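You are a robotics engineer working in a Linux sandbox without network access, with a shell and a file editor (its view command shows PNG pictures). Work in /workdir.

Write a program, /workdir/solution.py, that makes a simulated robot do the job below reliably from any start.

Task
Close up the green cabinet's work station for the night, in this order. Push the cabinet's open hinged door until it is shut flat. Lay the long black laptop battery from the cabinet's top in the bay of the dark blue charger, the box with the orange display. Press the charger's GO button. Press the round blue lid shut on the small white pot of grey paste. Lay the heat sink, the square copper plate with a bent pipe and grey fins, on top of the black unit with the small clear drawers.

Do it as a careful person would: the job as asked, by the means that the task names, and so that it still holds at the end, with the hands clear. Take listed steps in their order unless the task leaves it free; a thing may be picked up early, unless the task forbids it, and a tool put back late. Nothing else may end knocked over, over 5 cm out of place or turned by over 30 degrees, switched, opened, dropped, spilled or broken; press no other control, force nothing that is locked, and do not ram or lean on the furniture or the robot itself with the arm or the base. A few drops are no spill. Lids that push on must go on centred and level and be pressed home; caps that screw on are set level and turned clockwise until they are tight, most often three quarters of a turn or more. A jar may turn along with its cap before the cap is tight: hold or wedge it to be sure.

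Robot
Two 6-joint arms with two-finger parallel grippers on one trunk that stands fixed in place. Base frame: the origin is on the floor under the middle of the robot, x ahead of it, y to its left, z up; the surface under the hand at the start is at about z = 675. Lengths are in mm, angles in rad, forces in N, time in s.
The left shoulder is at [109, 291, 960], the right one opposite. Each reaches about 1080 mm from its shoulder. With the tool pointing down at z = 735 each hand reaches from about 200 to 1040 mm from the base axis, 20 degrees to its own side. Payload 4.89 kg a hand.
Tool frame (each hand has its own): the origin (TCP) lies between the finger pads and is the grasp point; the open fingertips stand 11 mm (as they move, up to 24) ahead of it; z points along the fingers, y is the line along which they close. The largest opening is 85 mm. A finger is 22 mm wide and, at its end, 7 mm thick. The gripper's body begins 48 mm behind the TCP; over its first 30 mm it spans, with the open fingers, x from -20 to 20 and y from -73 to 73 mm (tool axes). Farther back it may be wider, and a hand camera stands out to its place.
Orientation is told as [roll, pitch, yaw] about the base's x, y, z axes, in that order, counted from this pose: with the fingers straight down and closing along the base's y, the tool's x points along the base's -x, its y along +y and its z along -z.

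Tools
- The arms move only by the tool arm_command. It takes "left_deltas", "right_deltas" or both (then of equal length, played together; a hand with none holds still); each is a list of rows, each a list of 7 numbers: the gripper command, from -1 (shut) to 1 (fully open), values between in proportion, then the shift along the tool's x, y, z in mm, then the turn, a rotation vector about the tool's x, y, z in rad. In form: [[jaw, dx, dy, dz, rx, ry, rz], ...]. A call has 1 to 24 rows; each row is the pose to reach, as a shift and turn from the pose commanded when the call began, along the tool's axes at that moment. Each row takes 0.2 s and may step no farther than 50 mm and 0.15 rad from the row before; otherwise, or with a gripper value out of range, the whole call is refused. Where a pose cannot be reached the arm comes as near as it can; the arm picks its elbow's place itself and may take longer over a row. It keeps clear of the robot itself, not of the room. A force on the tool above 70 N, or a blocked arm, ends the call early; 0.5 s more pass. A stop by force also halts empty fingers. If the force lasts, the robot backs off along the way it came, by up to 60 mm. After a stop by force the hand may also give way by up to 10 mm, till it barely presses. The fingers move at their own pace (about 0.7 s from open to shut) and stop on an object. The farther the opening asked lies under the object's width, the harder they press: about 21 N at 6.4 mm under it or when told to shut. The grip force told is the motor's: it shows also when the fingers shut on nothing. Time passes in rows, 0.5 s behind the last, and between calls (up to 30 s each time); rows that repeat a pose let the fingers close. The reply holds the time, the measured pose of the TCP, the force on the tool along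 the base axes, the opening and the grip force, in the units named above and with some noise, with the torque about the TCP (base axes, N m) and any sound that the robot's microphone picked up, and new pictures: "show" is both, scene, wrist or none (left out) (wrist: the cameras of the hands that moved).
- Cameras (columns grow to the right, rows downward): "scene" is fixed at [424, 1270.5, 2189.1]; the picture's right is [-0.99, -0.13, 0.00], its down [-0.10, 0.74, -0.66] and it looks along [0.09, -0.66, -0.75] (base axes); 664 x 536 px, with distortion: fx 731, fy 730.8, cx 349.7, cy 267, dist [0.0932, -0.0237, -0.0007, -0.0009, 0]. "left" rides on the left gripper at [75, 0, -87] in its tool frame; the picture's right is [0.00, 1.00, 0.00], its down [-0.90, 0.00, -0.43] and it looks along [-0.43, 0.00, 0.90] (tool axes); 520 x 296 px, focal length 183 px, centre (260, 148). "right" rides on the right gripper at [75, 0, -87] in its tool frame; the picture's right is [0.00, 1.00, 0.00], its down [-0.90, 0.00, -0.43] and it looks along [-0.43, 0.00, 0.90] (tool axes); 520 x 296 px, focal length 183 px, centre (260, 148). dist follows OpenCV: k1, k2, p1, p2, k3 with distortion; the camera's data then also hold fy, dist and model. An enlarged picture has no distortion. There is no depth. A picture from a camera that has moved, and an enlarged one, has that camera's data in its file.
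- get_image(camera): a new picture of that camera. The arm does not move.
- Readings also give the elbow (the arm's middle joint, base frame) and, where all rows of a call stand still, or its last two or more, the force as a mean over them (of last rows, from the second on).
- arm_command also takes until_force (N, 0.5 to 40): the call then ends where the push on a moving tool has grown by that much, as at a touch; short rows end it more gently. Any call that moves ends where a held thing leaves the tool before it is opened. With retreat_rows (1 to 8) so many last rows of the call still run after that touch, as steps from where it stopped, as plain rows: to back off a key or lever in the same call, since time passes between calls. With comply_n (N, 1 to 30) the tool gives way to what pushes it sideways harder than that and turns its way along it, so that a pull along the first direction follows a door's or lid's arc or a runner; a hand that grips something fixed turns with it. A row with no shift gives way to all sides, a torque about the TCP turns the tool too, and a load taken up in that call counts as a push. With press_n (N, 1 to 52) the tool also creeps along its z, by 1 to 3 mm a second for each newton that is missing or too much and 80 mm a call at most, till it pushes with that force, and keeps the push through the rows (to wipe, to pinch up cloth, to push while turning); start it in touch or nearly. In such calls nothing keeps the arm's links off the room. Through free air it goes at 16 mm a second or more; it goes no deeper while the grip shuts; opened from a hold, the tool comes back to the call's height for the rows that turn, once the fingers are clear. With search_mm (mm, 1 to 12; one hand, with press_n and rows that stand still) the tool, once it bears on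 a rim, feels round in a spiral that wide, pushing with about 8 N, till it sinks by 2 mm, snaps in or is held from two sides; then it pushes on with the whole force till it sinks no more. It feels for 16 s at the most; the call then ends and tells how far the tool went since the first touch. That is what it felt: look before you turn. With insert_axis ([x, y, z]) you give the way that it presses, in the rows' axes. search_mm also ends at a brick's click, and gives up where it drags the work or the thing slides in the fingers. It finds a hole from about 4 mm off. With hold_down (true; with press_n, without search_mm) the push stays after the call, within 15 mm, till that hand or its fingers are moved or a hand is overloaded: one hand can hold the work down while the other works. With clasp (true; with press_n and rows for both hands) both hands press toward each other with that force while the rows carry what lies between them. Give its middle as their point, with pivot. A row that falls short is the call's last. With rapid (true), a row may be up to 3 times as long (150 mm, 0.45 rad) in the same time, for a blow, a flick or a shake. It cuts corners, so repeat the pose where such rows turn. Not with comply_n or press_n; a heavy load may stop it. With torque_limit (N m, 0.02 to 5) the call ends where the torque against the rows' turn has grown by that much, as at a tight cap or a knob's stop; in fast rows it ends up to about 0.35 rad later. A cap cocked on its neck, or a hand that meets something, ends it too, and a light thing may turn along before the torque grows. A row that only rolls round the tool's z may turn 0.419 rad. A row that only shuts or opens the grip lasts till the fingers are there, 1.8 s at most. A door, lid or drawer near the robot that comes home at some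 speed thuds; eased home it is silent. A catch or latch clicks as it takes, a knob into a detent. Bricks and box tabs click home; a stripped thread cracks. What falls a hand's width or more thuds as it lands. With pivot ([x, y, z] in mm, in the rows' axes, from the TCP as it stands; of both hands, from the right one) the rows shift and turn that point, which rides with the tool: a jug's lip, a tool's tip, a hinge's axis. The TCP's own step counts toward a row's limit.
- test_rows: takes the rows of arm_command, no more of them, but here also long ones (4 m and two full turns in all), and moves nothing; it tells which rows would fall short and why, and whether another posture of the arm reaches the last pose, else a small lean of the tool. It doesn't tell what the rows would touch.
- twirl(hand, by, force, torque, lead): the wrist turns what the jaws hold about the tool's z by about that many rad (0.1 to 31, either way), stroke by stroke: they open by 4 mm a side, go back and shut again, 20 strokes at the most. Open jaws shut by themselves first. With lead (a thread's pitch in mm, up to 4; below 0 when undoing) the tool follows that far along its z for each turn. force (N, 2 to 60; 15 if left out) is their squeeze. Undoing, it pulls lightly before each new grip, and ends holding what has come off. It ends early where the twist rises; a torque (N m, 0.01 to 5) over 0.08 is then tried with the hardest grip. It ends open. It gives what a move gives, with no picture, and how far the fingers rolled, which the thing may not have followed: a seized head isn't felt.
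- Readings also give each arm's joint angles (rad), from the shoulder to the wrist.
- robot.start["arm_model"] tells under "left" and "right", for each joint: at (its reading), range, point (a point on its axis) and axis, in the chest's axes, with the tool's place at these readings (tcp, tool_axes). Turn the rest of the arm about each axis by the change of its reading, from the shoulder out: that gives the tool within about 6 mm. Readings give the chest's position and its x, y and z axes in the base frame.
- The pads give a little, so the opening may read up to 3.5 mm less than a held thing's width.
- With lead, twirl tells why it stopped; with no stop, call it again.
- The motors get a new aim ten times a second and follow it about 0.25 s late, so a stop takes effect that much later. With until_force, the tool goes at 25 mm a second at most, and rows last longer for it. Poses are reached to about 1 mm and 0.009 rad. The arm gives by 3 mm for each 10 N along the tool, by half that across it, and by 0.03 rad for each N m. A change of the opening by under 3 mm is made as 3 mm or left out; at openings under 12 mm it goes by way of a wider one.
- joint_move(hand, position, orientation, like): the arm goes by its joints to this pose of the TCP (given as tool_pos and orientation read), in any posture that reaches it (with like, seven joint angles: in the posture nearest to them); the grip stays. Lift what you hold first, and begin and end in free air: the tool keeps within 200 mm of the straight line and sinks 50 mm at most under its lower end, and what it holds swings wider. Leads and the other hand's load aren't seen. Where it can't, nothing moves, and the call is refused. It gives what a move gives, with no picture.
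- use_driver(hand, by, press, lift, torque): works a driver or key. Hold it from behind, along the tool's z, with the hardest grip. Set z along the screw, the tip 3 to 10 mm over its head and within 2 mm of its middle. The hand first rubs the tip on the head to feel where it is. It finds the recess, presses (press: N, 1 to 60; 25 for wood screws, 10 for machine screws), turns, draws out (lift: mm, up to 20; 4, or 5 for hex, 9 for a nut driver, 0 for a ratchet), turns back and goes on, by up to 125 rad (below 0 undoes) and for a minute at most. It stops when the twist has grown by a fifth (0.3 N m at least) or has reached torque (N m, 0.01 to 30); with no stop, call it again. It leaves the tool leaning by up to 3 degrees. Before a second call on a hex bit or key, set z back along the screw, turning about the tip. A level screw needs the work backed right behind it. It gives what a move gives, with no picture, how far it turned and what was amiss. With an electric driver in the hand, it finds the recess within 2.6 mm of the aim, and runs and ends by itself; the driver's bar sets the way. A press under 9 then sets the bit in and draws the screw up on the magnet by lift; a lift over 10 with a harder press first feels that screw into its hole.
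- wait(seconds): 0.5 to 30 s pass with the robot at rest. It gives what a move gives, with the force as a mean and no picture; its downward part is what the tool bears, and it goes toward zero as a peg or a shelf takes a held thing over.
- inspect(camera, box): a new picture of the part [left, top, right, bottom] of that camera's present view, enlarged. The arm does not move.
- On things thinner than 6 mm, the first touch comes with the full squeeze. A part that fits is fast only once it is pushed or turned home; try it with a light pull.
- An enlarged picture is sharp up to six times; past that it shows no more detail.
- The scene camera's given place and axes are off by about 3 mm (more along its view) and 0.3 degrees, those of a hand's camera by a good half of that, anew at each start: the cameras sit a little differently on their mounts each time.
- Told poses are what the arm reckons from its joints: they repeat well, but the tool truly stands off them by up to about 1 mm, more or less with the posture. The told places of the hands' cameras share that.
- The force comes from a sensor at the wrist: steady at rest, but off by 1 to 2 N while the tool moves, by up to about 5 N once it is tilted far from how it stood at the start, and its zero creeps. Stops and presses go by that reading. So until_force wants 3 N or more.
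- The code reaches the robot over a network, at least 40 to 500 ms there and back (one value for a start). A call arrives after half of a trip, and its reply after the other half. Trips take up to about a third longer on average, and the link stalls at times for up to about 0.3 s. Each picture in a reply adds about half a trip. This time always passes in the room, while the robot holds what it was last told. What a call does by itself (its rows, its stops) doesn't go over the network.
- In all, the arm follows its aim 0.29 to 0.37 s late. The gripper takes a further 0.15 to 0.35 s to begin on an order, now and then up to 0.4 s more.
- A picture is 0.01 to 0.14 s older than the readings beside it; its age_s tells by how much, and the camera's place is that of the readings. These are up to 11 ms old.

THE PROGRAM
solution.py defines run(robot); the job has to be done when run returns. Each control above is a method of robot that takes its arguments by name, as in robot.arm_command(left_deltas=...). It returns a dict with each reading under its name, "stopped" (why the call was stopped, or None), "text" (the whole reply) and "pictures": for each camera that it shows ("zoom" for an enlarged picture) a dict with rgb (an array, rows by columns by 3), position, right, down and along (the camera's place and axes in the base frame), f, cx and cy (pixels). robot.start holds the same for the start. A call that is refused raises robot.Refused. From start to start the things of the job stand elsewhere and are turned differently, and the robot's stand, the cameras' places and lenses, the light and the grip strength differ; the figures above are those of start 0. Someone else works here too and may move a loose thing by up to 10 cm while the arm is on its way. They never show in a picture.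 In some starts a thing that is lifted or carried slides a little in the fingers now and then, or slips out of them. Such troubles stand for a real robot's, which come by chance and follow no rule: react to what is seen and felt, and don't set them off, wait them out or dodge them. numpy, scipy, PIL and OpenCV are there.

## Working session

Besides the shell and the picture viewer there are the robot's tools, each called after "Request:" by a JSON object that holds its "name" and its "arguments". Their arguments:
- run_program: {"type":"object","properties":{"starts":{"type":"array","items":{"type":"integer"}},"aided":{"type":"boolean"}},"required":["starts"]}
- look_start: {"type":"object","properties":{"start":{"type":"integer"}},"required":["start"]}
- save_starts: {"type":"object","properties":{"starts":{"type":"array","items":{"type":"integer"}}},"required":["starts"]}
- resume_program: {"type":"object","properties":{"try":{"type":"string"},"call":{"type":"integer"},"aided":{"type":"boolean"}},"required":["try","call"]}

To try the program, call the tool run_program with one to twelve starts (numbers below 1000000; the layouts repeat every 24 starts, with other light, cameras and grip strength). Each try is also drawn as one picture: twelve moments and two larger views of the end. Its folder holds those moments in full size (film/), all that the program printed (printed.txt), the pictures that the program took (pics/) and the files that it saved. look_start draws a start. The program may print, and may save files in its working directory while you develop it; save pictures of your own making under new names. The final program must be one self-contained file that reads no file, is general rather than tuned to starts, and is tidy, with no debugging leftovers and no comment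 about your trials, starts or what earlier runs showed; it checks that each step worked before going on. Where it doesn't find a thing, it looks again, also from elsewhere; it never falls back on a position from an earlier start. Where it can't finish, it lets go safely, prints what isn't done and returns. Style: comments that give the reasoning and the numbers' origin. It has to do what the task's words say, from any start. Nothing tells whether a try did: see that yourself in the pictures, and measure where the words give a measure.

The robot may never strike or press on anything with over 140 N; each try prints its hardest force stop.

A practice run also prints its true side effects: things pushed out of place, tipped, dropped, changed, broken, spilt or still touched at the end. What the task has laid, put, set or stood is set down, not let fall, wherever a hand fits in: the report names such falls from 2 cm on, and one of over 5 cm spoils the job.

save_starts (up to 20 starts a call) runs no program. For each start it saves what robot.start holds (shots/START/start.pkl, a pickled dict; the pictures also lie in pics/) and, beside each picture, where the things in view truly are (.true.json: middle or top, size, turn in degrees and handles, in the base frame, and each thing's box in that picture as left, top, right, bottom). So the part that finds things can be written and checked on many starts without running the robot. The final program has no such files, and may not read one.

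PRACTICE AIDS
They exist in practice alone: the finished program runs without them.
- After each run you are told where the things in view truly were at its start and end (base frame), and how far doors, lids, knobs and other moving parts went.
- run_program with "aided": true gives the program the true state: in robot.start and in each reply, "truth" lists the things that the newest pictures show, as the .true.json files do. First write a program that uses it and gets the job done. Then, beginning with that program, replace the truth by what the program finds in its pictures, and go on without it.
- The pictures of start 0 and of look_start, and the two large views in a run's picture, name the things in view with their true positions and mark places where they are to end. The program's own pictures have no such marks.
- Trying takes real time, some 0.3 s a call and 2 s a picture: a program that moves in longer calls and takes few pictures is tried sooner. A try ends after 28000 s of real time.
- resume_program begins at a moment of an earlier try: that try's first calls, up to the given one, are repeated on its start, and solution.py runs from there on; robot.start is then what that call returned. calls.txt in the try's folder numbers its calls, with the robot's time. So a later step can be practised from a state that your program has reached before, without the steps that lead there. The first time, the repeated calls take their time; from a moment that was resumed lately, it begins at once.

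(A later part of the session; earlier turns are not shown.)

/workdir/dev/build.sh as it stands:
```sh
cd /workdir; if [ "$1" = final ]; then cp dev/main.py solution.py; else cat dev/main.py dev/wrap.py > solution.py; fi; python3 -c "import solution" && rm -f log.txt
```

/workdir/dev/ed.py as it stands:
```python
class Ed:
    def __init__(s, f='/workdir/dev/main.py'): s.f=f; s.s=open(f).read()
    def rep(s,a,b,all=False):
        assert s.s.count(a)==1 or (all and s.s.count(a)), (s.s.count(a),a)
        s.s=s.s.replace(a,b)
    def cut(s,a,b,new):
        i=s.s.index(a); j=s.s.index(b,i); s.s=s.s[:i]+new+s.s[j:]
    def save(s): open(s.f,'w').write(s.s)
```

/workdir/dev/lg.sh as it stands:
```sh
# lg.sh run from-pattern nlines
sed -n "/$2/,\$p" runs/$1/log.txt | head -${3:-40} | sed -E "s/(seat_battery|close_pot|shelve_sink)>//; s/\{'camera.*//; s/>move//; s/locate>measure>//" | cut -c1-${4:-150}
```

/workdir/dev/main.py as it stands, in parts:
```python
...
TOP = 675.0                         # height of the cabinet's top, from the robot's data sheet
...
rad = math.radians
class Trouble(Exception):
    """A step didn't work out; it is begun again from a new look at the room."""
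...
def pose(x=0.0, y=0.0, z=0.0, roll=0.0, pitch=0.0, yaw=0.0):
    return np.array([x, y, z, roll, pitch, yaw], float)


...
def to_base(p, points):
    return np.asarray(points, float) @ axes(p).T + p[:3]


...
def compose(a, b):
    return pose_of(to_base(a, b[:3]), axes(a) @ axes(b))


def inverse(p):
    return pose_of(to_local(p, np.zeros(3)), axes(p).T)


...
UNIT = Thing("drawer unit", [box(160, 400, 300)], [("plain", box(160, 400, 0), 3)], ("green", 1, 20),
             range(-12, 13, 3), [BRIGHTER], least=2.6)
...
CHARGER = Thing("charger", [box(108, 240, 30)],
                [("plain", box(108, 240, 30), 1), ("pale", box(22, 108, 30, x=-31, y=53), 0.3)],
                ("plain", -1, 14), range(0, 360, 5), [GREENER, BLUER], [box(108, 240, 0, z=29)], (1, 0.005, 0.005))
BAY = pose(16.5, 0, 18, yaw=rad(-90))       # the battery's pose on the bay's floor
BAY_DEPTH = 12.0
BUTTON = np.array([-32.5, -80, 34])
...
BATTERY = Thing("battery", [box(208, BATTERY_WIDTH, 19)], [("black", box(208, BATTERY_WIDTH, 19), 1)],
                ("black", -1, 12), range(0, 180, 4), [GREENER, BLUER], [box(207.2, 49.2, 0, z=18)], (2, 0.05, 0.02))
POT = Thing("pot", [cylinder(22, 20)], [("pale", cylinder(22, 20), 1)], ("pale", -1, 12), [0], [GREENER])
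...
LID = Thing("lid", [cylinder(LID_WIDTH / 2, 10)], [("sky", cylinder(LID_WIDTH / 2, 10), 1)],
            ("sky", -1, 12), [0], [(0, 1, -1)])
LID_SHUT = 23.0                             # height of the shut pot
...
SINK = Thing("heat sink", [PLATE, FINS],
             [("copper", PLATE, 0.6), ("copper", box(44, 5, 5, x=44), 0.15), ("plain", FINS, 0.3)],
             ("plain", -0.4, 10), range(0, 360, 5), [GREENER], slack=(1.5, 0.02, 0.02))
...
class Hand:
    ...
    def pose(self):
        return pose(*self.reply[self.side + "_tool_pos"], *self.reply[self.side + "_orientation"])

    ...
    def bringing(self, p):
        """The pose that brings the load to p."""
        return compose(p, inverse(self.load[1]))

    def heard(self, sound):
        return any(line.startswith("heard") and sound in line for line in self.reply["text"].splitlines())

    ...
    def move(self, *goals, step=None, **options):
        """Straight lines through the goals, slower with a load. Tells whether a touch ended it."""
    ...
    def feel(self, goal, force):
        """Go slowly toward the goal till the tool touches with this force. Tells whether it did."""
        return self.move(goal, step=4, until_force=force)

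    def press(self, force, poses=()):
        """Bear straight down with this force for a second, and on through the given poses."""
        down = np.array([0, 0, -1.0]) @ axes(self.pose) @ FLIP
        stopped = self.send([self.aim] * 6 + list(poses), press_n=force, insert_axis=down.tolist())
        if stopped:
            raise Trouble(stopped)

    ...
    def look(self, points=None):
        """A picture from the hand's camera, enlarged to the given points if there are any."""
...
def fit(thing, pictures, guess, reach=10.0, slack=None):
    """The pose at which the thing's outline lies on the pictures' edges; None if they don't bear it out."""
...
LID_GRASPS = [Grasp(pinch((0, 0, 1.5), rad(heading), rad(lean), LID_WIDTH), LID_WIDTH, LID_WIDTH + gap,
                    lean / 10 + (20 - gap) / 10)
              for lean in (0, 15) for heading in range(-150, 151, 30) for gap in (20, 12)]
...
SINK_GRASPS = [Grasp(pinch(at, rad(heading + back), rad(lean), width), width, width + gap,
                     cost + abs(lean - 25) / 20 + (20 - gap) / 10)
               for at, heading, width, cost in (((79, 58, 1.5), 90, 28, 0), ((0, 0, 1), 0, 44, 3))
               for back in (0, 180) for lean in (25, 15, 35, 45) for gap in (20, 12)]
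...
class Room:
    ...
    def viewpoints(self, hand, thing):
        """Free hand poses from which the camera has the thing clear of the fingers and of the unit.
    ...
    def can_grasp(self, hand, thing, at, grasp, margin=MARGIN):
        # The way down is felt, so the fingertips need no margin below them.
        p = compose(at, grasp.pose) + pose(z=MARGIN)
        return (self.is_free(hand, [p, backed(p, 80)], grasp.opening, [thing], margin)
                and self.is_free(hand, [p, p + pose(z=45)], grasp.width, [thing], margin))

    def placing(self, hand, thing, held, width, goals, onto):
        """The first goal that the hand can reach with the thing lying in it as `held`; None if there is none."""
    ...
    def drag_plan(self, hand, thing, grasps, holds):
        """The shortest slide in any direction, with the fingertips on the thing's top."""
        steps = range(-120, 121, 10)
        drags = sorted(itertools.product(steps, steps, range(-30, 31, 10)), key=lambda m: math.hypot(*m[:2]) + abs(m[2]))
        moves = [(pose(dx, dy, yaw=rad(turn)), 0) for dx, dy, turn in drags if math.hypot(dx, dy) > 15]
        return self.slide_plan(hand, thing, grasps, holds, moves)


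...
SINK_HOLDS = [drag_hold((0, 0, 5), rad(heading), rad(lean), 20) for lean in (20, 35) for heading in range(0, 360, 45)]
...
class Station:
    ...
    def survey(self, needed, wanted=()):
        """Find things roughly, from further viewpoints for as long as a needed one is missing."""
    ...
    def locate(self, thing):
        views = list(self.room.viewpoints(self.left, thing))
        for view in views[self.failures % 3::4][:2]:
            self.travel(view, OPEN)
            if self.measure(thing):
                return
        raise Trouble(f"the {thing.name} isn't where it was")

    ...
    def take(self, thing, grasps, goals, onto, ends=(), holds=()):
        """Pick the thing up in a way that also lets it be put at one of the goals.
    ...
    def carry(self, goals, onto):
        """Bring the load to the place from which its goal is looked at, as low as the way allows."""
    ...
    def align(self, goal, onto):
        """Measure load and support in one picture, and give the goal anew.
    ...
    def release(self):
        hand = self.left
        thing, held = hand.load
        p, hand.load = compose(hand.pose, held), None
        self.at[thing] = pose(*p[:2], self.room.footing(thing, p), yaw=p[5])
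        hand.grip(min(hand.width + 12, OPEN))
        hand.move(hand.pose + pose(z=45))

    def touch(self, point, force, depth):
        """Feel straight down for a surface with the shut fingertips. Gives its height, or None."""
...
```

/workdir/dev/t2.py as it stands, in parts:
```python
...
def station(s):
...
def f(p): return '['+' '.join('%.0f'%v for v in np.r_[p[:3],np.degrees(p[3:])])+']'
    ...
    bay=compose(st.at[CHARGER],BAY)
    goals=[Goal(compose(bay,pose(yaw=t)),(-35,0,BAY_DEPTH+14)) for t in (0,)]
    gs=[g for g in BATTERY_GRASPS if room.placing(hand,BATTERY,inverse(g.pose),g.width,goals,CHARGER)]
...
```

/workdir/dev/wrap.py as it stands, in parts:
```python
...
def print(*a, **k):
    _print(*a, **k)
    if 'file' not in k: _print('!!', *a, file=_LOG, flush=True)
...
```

View /tmp/a.png

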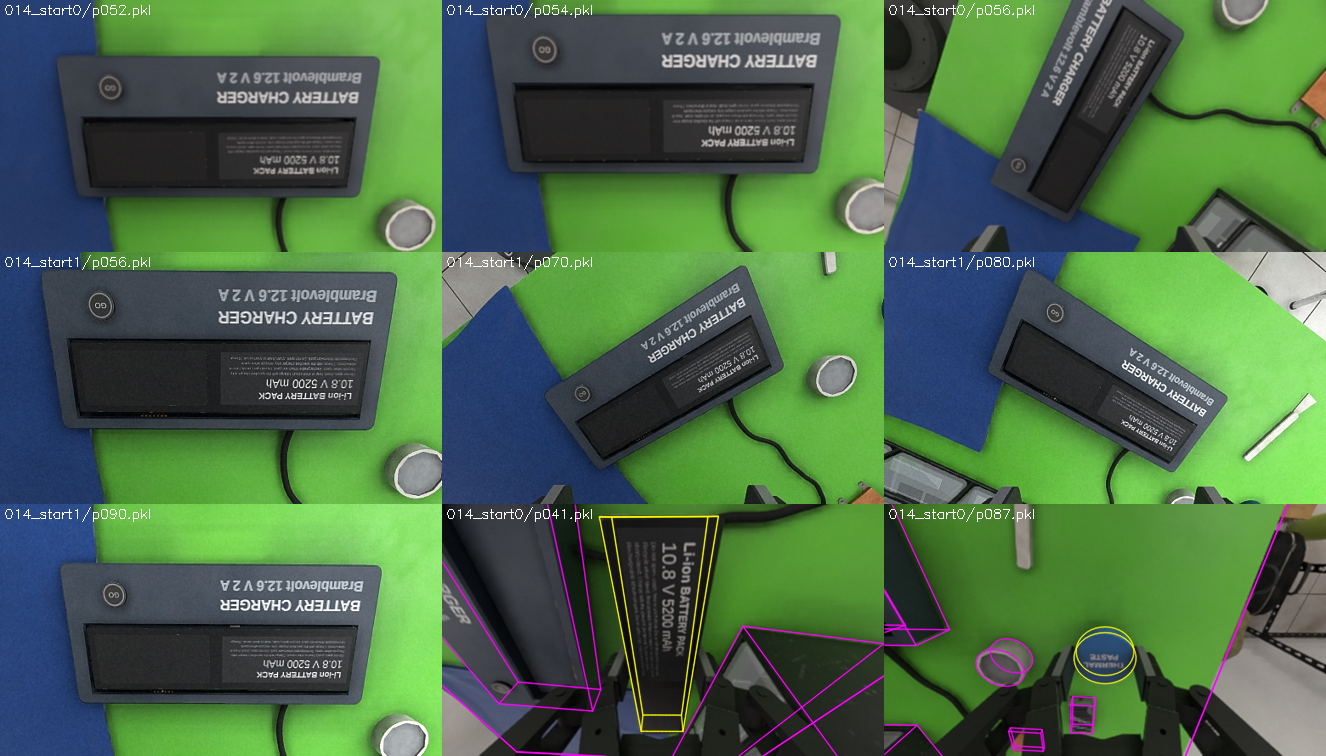

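```bash
cd /workdir && for r in 014_start3 014_start0 014_start7; do echo $r; sed -n '/close_pot>align/,/shelve_sink/p' runs/$r/log.txt | sed -E "s/close_pot>//; s/\{'camera.*//; s/>move//" | cut -c1-140; done; grep -A2 "lift>" runs/014_start[0137]/log.txt | grep "fit" | cut -c6-170
```

```text
014_start3
78 align>look inspect 
      fit lid [779.8 313.0 705.3 0.5 -0.5 0.4] err [-1.3  2.  -0.7] yaw -90.0 tilt 0
      fit pot [731.9 312.8 676.1 0.0 -0.0 0.3] err [-1.1  1.8  1.1] yaw 73.0 tilt 0
79 129.5 move 3 [731.8 310.7 724.9 0.4 0.2 0.6] F [-0.3, -0.8, 0.5] w 48.8 25.4 
80 130.8 feel 3 [731.7 310.7 713.2 0.4 0.3 0.6] F [-0.7, -0.3, 0.7] w 48.8 25.3 
81 132.7 press 6 [732.3 310.9 711.1 0.4 0.1 0.6] F [-3.1, 0.6, 12.5] w 48.8 24.1  heard: snap
82 134.9 release>grip 3 [732.3 310.9 711.2 0.4 0.2 0.6] F [-0.3, 0.1, 0.5] w 61.2 0.0 
83 135.8 release 1 [732.0 310.8 748.4 0.4 0.2 0.6] F [0.2, -0.8, -0.3] w 61.2 0.1 
84 137.3 touch>travel 1 [731.6 313.0 767.4 0.3 0.1 0.3] F [0.5, -0.7, -0.1] w 0.0 19.7 
85 138.2 touch 1 [732.2 312.9 740.6 0.3 0.0 0.3] F [-0.3, -0.5, 0.4] w 0.0 20.5 
86 140.2 touch>feel 6 [732.3 313.0 722.1 0.3 0.0 0.3] F [-0.1, -0.4, 0.7] w 0.0 15.2 TOUCH
87 142.2 press 6 [733.0 312.9 721.5 0.4 -0.1 0.3] F [-6.1, -0.6, 24.4] w 0.0 15.1 
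88 143.1 move 1 [732.3 313.2 748.4 0.4 -0.1 0.3] F [-0.4, -0.2, -0.4] w 0.0 20.5 
89 145.4 shelve_sink>survey>overview>travel 8 [644.5 330.9 1058.6 0.1 -0.3 0.2] F [-0.5, 0.0, 0.0] w 0.0 20.2 
014_start0
89 align>look inspect 
      fit lid [771.7 321.2 704.9 0.2 -0.1 0.5] err [-0.3 -0.9 -0.1] yaw -90.0 tilt 0
      fit pot [724.4 320.1 677.5 0.0 -0.0 0.5] err [ 0.4 -0.9  2.5] yaw -137.0 tilt 0
90 130.5 move 3 [723.2 320.9 724.1 0.2 0.9 0.7] F [0.9, 0.4, 0.5] w 48.8 20.8 
91 131.8 feel 3 [723.5 320.8 717.4 0.2 0.9 0.7] F [0.4, 0.1, 0.2] w 48.8 21.5 TOUCH
92 133.7 press 6 [724.3 320.7 710.6 0.2 0.8 0.7] F [-3.0, 0.5, 14.1] w 48.8 20.1  heard: snap
93 135.8 release>grip 3 [724.2 320.7 710.7 0.2 0.9 0.7] F [0.6, -0.1, 0.3] w 61.2 0.0 
94 136.9 release 2 [723.4 320.9 749.3 0.2 0.8 0.7] F [0.7, 0.0, -0.2] w 61.2 0.0 
95 138.4 touch>travel 1 [724.5 320.1 767.7 -0.2 0.2 0.6] F [0.4, 0.4, -0.3] w 0.0 16.8 
96 139.3 touch 1 [724.3 319.9 739.6 -0.2 0.3 0.6] F [0.7, 0.0, 0.5] w 0.0 16.7 
97 141.2 touch>feel 6 [724.8 320.0 722.0 -0.2 0.2 0.6] F [0.3, 0.1, 1.2] w 0.0 10.5 TOUCH
98 143.1 press 6 [725.2 319.9 721.4 -0.2 0.1 0.6] F [-5.9, 0.4, 24.9] w 0.0 11.0 
99 144.0 move 1 [724.8 320.2 749.7 -0.2 0.2 0.7] F [0.7, 0.2, -0.3] w 0.0 16.8 
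100 146.3 shelve_sink>survey>overview>travel 8 [642.2 330.1 1057.4 0.0 -0.2 0.3] F [0.4, -0.3, -0.4] w 0.0 17.0 
014_start7
66 align>look inspect 
      fit lid [582.3 314.6 704.8 -0.0 -0.8 29.9] err [ 3.3  1.6 -2.2] yaw -60.0 tilt 0
      fit pot [539.6 291.5 675.6 0.0 -0.0 0.3] err [3.6 1.5 0.6] yaw -101.0 tilt 0
67 127.2 move 3 [540.6 290.9 723.7 0.6 0.6 29.6] F [0.6, 0.0, 0.5] w 48.7 42.1 
68 128.9 feel 3 [540.7 291.0 717.0 0.6 0.6 29.6] F [0.4, 0.1, 1.6] w 48.7 42.2 TOUCH
69 131.2 press 6 [541.0 291.0 710.5 0.4 0.4 29.5] F [-2.2, 0.9, 11.5] w 48.7 42.7  heard: snap
70 133.9 release>grip 3 [541.1 291.0 710.6 0.3 0.4 29.5] F [0.2, 0.2, 0.7] w 60.8 0.0 
71 135.3 release 2 [540.6 291.2 751.2 0.3 0.4 29.5] F [0.5, 0.2, -0.6] w 60.8 0.1 
72 137.3 touch>travel 1 [539.6 291.8 767.7 0.2 0.2 30.5] F [0.6, 0.4, -0.7] w 0.0 34.2 
73 138.5 touch 1 [540.0 292.1 740.2 0.2 0.3 30.5] F [0.5, 0.4, 0.8] w 0.0 34.2 
74 140.8 touch>feel 6 [540.2 292.0 723.1 0.2 0.2 30.5] F [0.5, -0.1, 1.4] w 0.0 32.8 TOUCH
75 143.1 press 6 [540.5 291.9 722.5 0.2 0.0 30.5] F [-3.2, 0.6, 26.4] w 0.0 32.9 
76 144.5 move 1 [539.8 291.3 752.2 0.1 0.0 30.5] F [0.6, -0.1, -0.3] w 0.0 34.3 
77 147.2 shelve_sink>survey>overview>travel 8 [648.0 331.5 1057.7 -0.1 -0.1 0.4] F [0.2, -0.1, -0.3] w 0.0 34.5 
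014_start0/log.txt-      fit battery [764.1 133.8 705.9 0.0 2.0 -81.6] err [ 0.2  0.4 -2.6] yaw -82.0 tilt 2
014_start0/log.txt-      fit lid [699.5 419.7 703.7 -0.0 -0.4 0.5] err [ 0.5 -0.3  0.7] yaw -90.0 tilt 0
014_start1/log.txt-      fit battery [789.3 68.4 707.1 0.6 -1.9 89.8] err [0.4 1.1 0.6] yaw 90.0 tilt 2
014_start3/log.txt-      fit battery [792.4 178.3 703.4 0.3 2.1 -90.8] err [-0.6  1.  -4.1] yaw -91.0 tilt 2
014_start3/log.txt-      fit lid [698.0 424.1 703.2 -0.1 0.1 0.3] err [-2.   2.1 -0.8] yaw -90.0 tilt 0
014_start7/log.txt-      fit battery [832.0 191.7 701.2 -0.2 0.1 -173.3] err [ 5.   1.6 -1.3] yaw -174.0 tilt 0
014_start7/log.txt-      fit lid [704.6 422.3 702.7 -0.1 0.2 0.3] err [ 3.6  1.3 -1.3] yaw -90.0 tilt 0
```

```bash
cd /workdir && cat > /tmp/e2.py <<'EOF'
import sys; sys.path.insert(0,'/workdir/dev')
from ed import Ed
e=Ed()
e.rep('''Goal = collections.namedtuple("Goal", "pose standoff")                  # the thing's pose; where the hand looks from
''','''# The thing's pose in its support's frame, and how far from there the hand stops to look.
Goal = collections.namedtuple("Goal", "pose standoff")
''')
e.rep("p = compose(goal.pose, inverse(held))","p = compose(compose(self.at[onto], goal.pose), inverse(held))")
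e.rep('''        seat = compose(inverse(self.at[onto]), goal.pose)
''','')
e.rep("return compose(support, seat)","return compose(support, goal.pose)")
e.rep("goals = [Goal(compose(self.at[CHARGER], BAY), (-35, 0, BAY_DEPTH + 14))]","goals = [Goal(BAY, (-35, 0, BAY_DEPTH + 14))]")
e.rep("Goal(compose(unit, there), (0, 0, 25))","Goal(there, (0, 0, 25))")
e.rep("plate = to_base(goal.pose, [[","plate = to_base(compose(unit, goal.pose), [[")
e.rep('''        found = fit(thing, [picture], found, slack=(6, 0.1, 0.05) if foot > TOP else None)
        if found is None:
            return False
''','''        exact = fit(thing, [picture], found, slack=(6, 0.1, 0.05) if foot > TOP else None)
        # Against the bay's dark gap the battery's outline is faint; there its colour has to do.
        if exact is not None:
            found = exact
        elif thing is not BATTERY or foot == TOP:
            return False
''')
e.cut('''        # The button's 2 mm of travel''','''    def shelve_sink''','''        # The button's 2 mm of travel take about 10 N.
        self.touch(to_base(self.at[CHARGER], BUTTON), 11 + self.failures, 12)
        clicked = hand.heard("click")
        hand.move(hand.pose + pose(z=40))
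        if not clicked:
            raise Trouble("the GO button didn't click")

    def set_lid(self):
        hand = self.left
        # Seen from 48 mm beyond the pot, the lid doesn't hide it.
        goals = [Goal(pose(z=LID_SHUT - LID.height, yaw=rad(turn)), (48, 0, height)) for height in (17, 32)
                 for turn in sorted(range(-180, 180, 30), key=abs)]
        self.take(LID, LID_GRASPS, goals, POT)
        seated = self.align(self.carry(goals, POT), POT)
        seated = hand.bringing(seated)
        hand.move(seated + pose(z=17), seated + pose(z=11))
        hand.feel(seated, 4)
        # It snaps on at about 10 N, and would slide in the fingers from 18 N on.
        hand.press(14)
        self.release()

    def press_lid(self):
        """Press on the lid's middle. Tells whether it is home: loose on the rim it stands 7 mm higher."""
        hand = self.left
        height = self.touch((*self.at[LID][:2], TOP + LID_SHUT), 4, 5)
        if height is None:
            raise Trouble("the lid isn't on the pot")
        touched = hand.pose[2]
        hand.press(25)
        height += hand.pose[2] - touched
        hand.move(hand.pose + pose(z=40))
        return height < TOP + LID_SHUT + 2

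    def close_pot(self):
        self.survey([LID], [SINK])
        self.locate(LID)
        # A lid that lies on the pot hides it, so the pot is only looked for while it is open.
        if self.at[LID][2] != TOP + POT.height:
            self.survey([POT])
            self.locate(POT)
        elif self.press_lid():
            return
        self.set_lid()
        if not self.press_lid():
            raise Trouble("the lid doesn't sit down on the pot")

''')
e.save()
EOF
python /tmp/e2.py && sed -i 's/goals=\[Goal(compose(bay,pose(yaw=t)),(-35,0,BAY_DEPTH+14)) for t in (0,)\]/goals=[Goal(BAY,(-35,0,BAY_DEPTH+14))]/' dev/t2.py && python dev/t2.py 1 && cat > dev/t4.py <<'EOF'
# offline planner test for lid and sink on the saved layouts
import sys; sys.path.insert(0,'/workdir/dev')
from t2 import *
for s in map(int,sys.argv[1:]):
    st,T,dy=station(s); room,hand=st.room,st.left
    st.at[BATTERY]=compose(st.at[CHARGER],BAY); t=time.time()
    goals = [Goal(pose(z=LID_SHUT - LID.height, yaw=rad(turn)), (48, 0, height)) for height in (17, 32) for turn in sorted(range(-180, 180, 30), key=abs)]
    gs=[g for g in LID_GRASPS if room.placing(hand,LID,inverse(g.pose),g.width,goals,POT)]
    ok=[g for g in gs if room.can_grasp(hand,LID,st.at[LID],g)]
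    msg='lid %d/%d pot %s views %d'%(len(ok),len(gs),f(st.at[POT]-pose(y=dy))[:9],len(list(room.viewpoints(hand,POT))))
    st.at[LID]=st.at[POT]+pose(z=13)
    goals = []
    for turn, end in itertools.product(range(0, 360, 15), (25, 60)):
        corners = to_base(pose(yaw=rad(turn)), SINK.corners)
        low, high = corners.min(0), corners.max(0)
        there = pose(-(low[0] + high[0]) / 2, UNIT.corners[:, 1].max() - end - high[1], UNIT.height, yaw=rad(turn))
        goals.append((high[0] - low[0] - end / 3, Goal(there, (0, 0, 25))))
    goals = [goal for _, goal in sorted(goals, key=lambda g: g[0])]
    gs=[g for g in SINK_GRASPS if room.placing(hand,SINK,inverse(g.pose),g.width,goals,UNIT)]
    ok=sorted([g for g in gs if room.can_grasp(hand,SINK,st.at[SINK],g)],key=lambda g:g.cost)
    msg+=' | sink %s %d/%d %s views %d'%(f(st.at[SINK]-pose(y=dy)),len(ok),len(gs),ok and f(ok[0].pose),len(list(room.viewpoints(hand,SINK))))
    if not ok:
        plan=room.drag_plan(hand,SINK,gs,SINK_HOLDS)
        msg+=' drag '+('FAIL' if plan is None else f(plan[0].pose)+'->'+f(plan[1][-1]-plan[1][0]))
    print(s,dy,msg,'%.1fs'%(time.time()-t))
EOF
python dev/t4.py $(seq 0 23)
```

```text
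1 -100.0 [811 97 676 0 0 91] 12 [] pull [99 -0 32 0 -20 180]->[-1 80 0 0 0 0]  0.3s
0 0.0 lid 44/44 pot [724 321  views 56 | sink [870 309 675 0 0 88] 14/28 [79 68 27 0 -25 270] views 54 1.5s
1 -100.0 lid 44/44 pot [731 322  views 56 | sink [936 317 675 0 0 21] 8/22 [-9 0 25 0 -25 0] views 19 1.4s
2 50.0 lid 40/44 pot [521 272  views 53 | sink [855 403 675 0 0 -168] 16/30 [79 48 27 0 -25 90] views 56 1.5s
3 0.0 lid 44/44 pot [733 311  views 56 | sink [837 395 675 0 0 -89] 14/28 [79 48 27 0 -25 90] views 53 1.4s
4 -100.0 lid 44/44 pot [719 328  views 56 | sink [917 372 675 0 0 -59] 8/22 [-9 0 25 0 -25 0] views 16 1.3s
5 -50.0 lid 44/44 pot [682 315  views 56 | sink [818 395 675 0 0 -74] 16/28 [79 48 27 0 -25 90] views 55 2.2s
6 0.0 lid 30/44 pot [700 350  views 56 | sink [941 402 675 0 0 -106] 8/28 [79 48 27 0 -25 90] views 20 1.1s
7 0.0 lid 44/44 pot [536 290  views 54 | sink [801 370 675 0 0 -90] 16/28 [79 48 27 0 -25 90] views 54 1.5s
8 -100.0 lid 44/44 pot [751 319  views 56 | sink [917 336 675 0 0 -15] 8/22 [-9 0 25 0 -25 0] views 17 1.3s
9 -100.0 lid 30/44 pot [700 350  views 56 | sink [993 382 675 0 0 169] 8/22 [79 45 27 0 -35 90] views 19 1.1s
10 -100.0 lid 44/44 pot [520 286  views 55 | sink [925 374 675 0 0 -68] 8/22 [-9 0 25 0 -25 0] views 14 1.4s
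11 0.0 lid 44/44 pot [685 318  views 56 | sink [882 405 675 0 0 -100] 16/28 [79 48 27 0 -25 90] views 42 1.6s
12 -50.0 lid 30/44 pot [700 350  views 56 | sink [819 319 675 0 0 8] 18/28 [79 48 27 0 -25 90] views 55 1.3s
13 0.0 lid 44/44 pot [705 314  views 56 | sink [841 396 675 0 0 -155] 14/28 [79 48 27 0 -25 90] views 54 1.8s
14 0.0 lid 44/44 pot [683 324  views 56 | sink [864 404 675 0 0 -171] 14/28 [79 48 27 0 -25 90] views 56 1.5s
15 0.0 lid 44/44 pot [805 348  views 55 | sink [926 368 675 0 0 -56] 8/28 [-9 0 25 0 -25 0] views 13 1.2s
16 50.0 lid 40/44 pot [699 327  views 56 | sink [796 392 675 0 0 -91] 18/30 [79 48 27 0 -25 90] views 54 1.5s
17 0.0 lid 44/44 pot [737 321  views 56 | sink [913 407 675 0 0 -146] 14/28 [79 48 27 0 -25 90] views 47 1.4s
18 -100.0 lid 44/44 pot [521 259  views 55 | sink [876 368 675 0 0 -49] 12/22 [79 45 27 0 -35 90] views 37 1.5s
19 -50.0 lid 44/44 pot [508 271  views 54 | sink [785 352 675 0 0 -19] 18/28 [79 48 27 0 -25 90] views 56 1.5s
20 -50.0 lid 44/44 pot [690 307  views 56 | sink [903 378 675 0 0 -54] 12/28 [79 45 27 0 -35 90] views 21 1.7s
21 -50.0 lid 44/44 pot [728 314  views 56 | sink [801 370 675 0 0 -90] 14/28 [79 48 27 0 -25 90] views 54 1.5s
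22 -50.0 lid 44/44 pot [593 310  views 56 | sink [768 368 675 0 0 -76] 16/28 [79 48 27 0 -25 90] views 54 1.8s
23 -100.0 lid 44/44 pot [532 251  views 55 | sink [870 409 675 0 0 -118] 14/22 [79 45 27 0 -35 90] views 49 1.6s
```

```bash
cd /workdir && sh dev/build.sh
```

```text
(no output)
```

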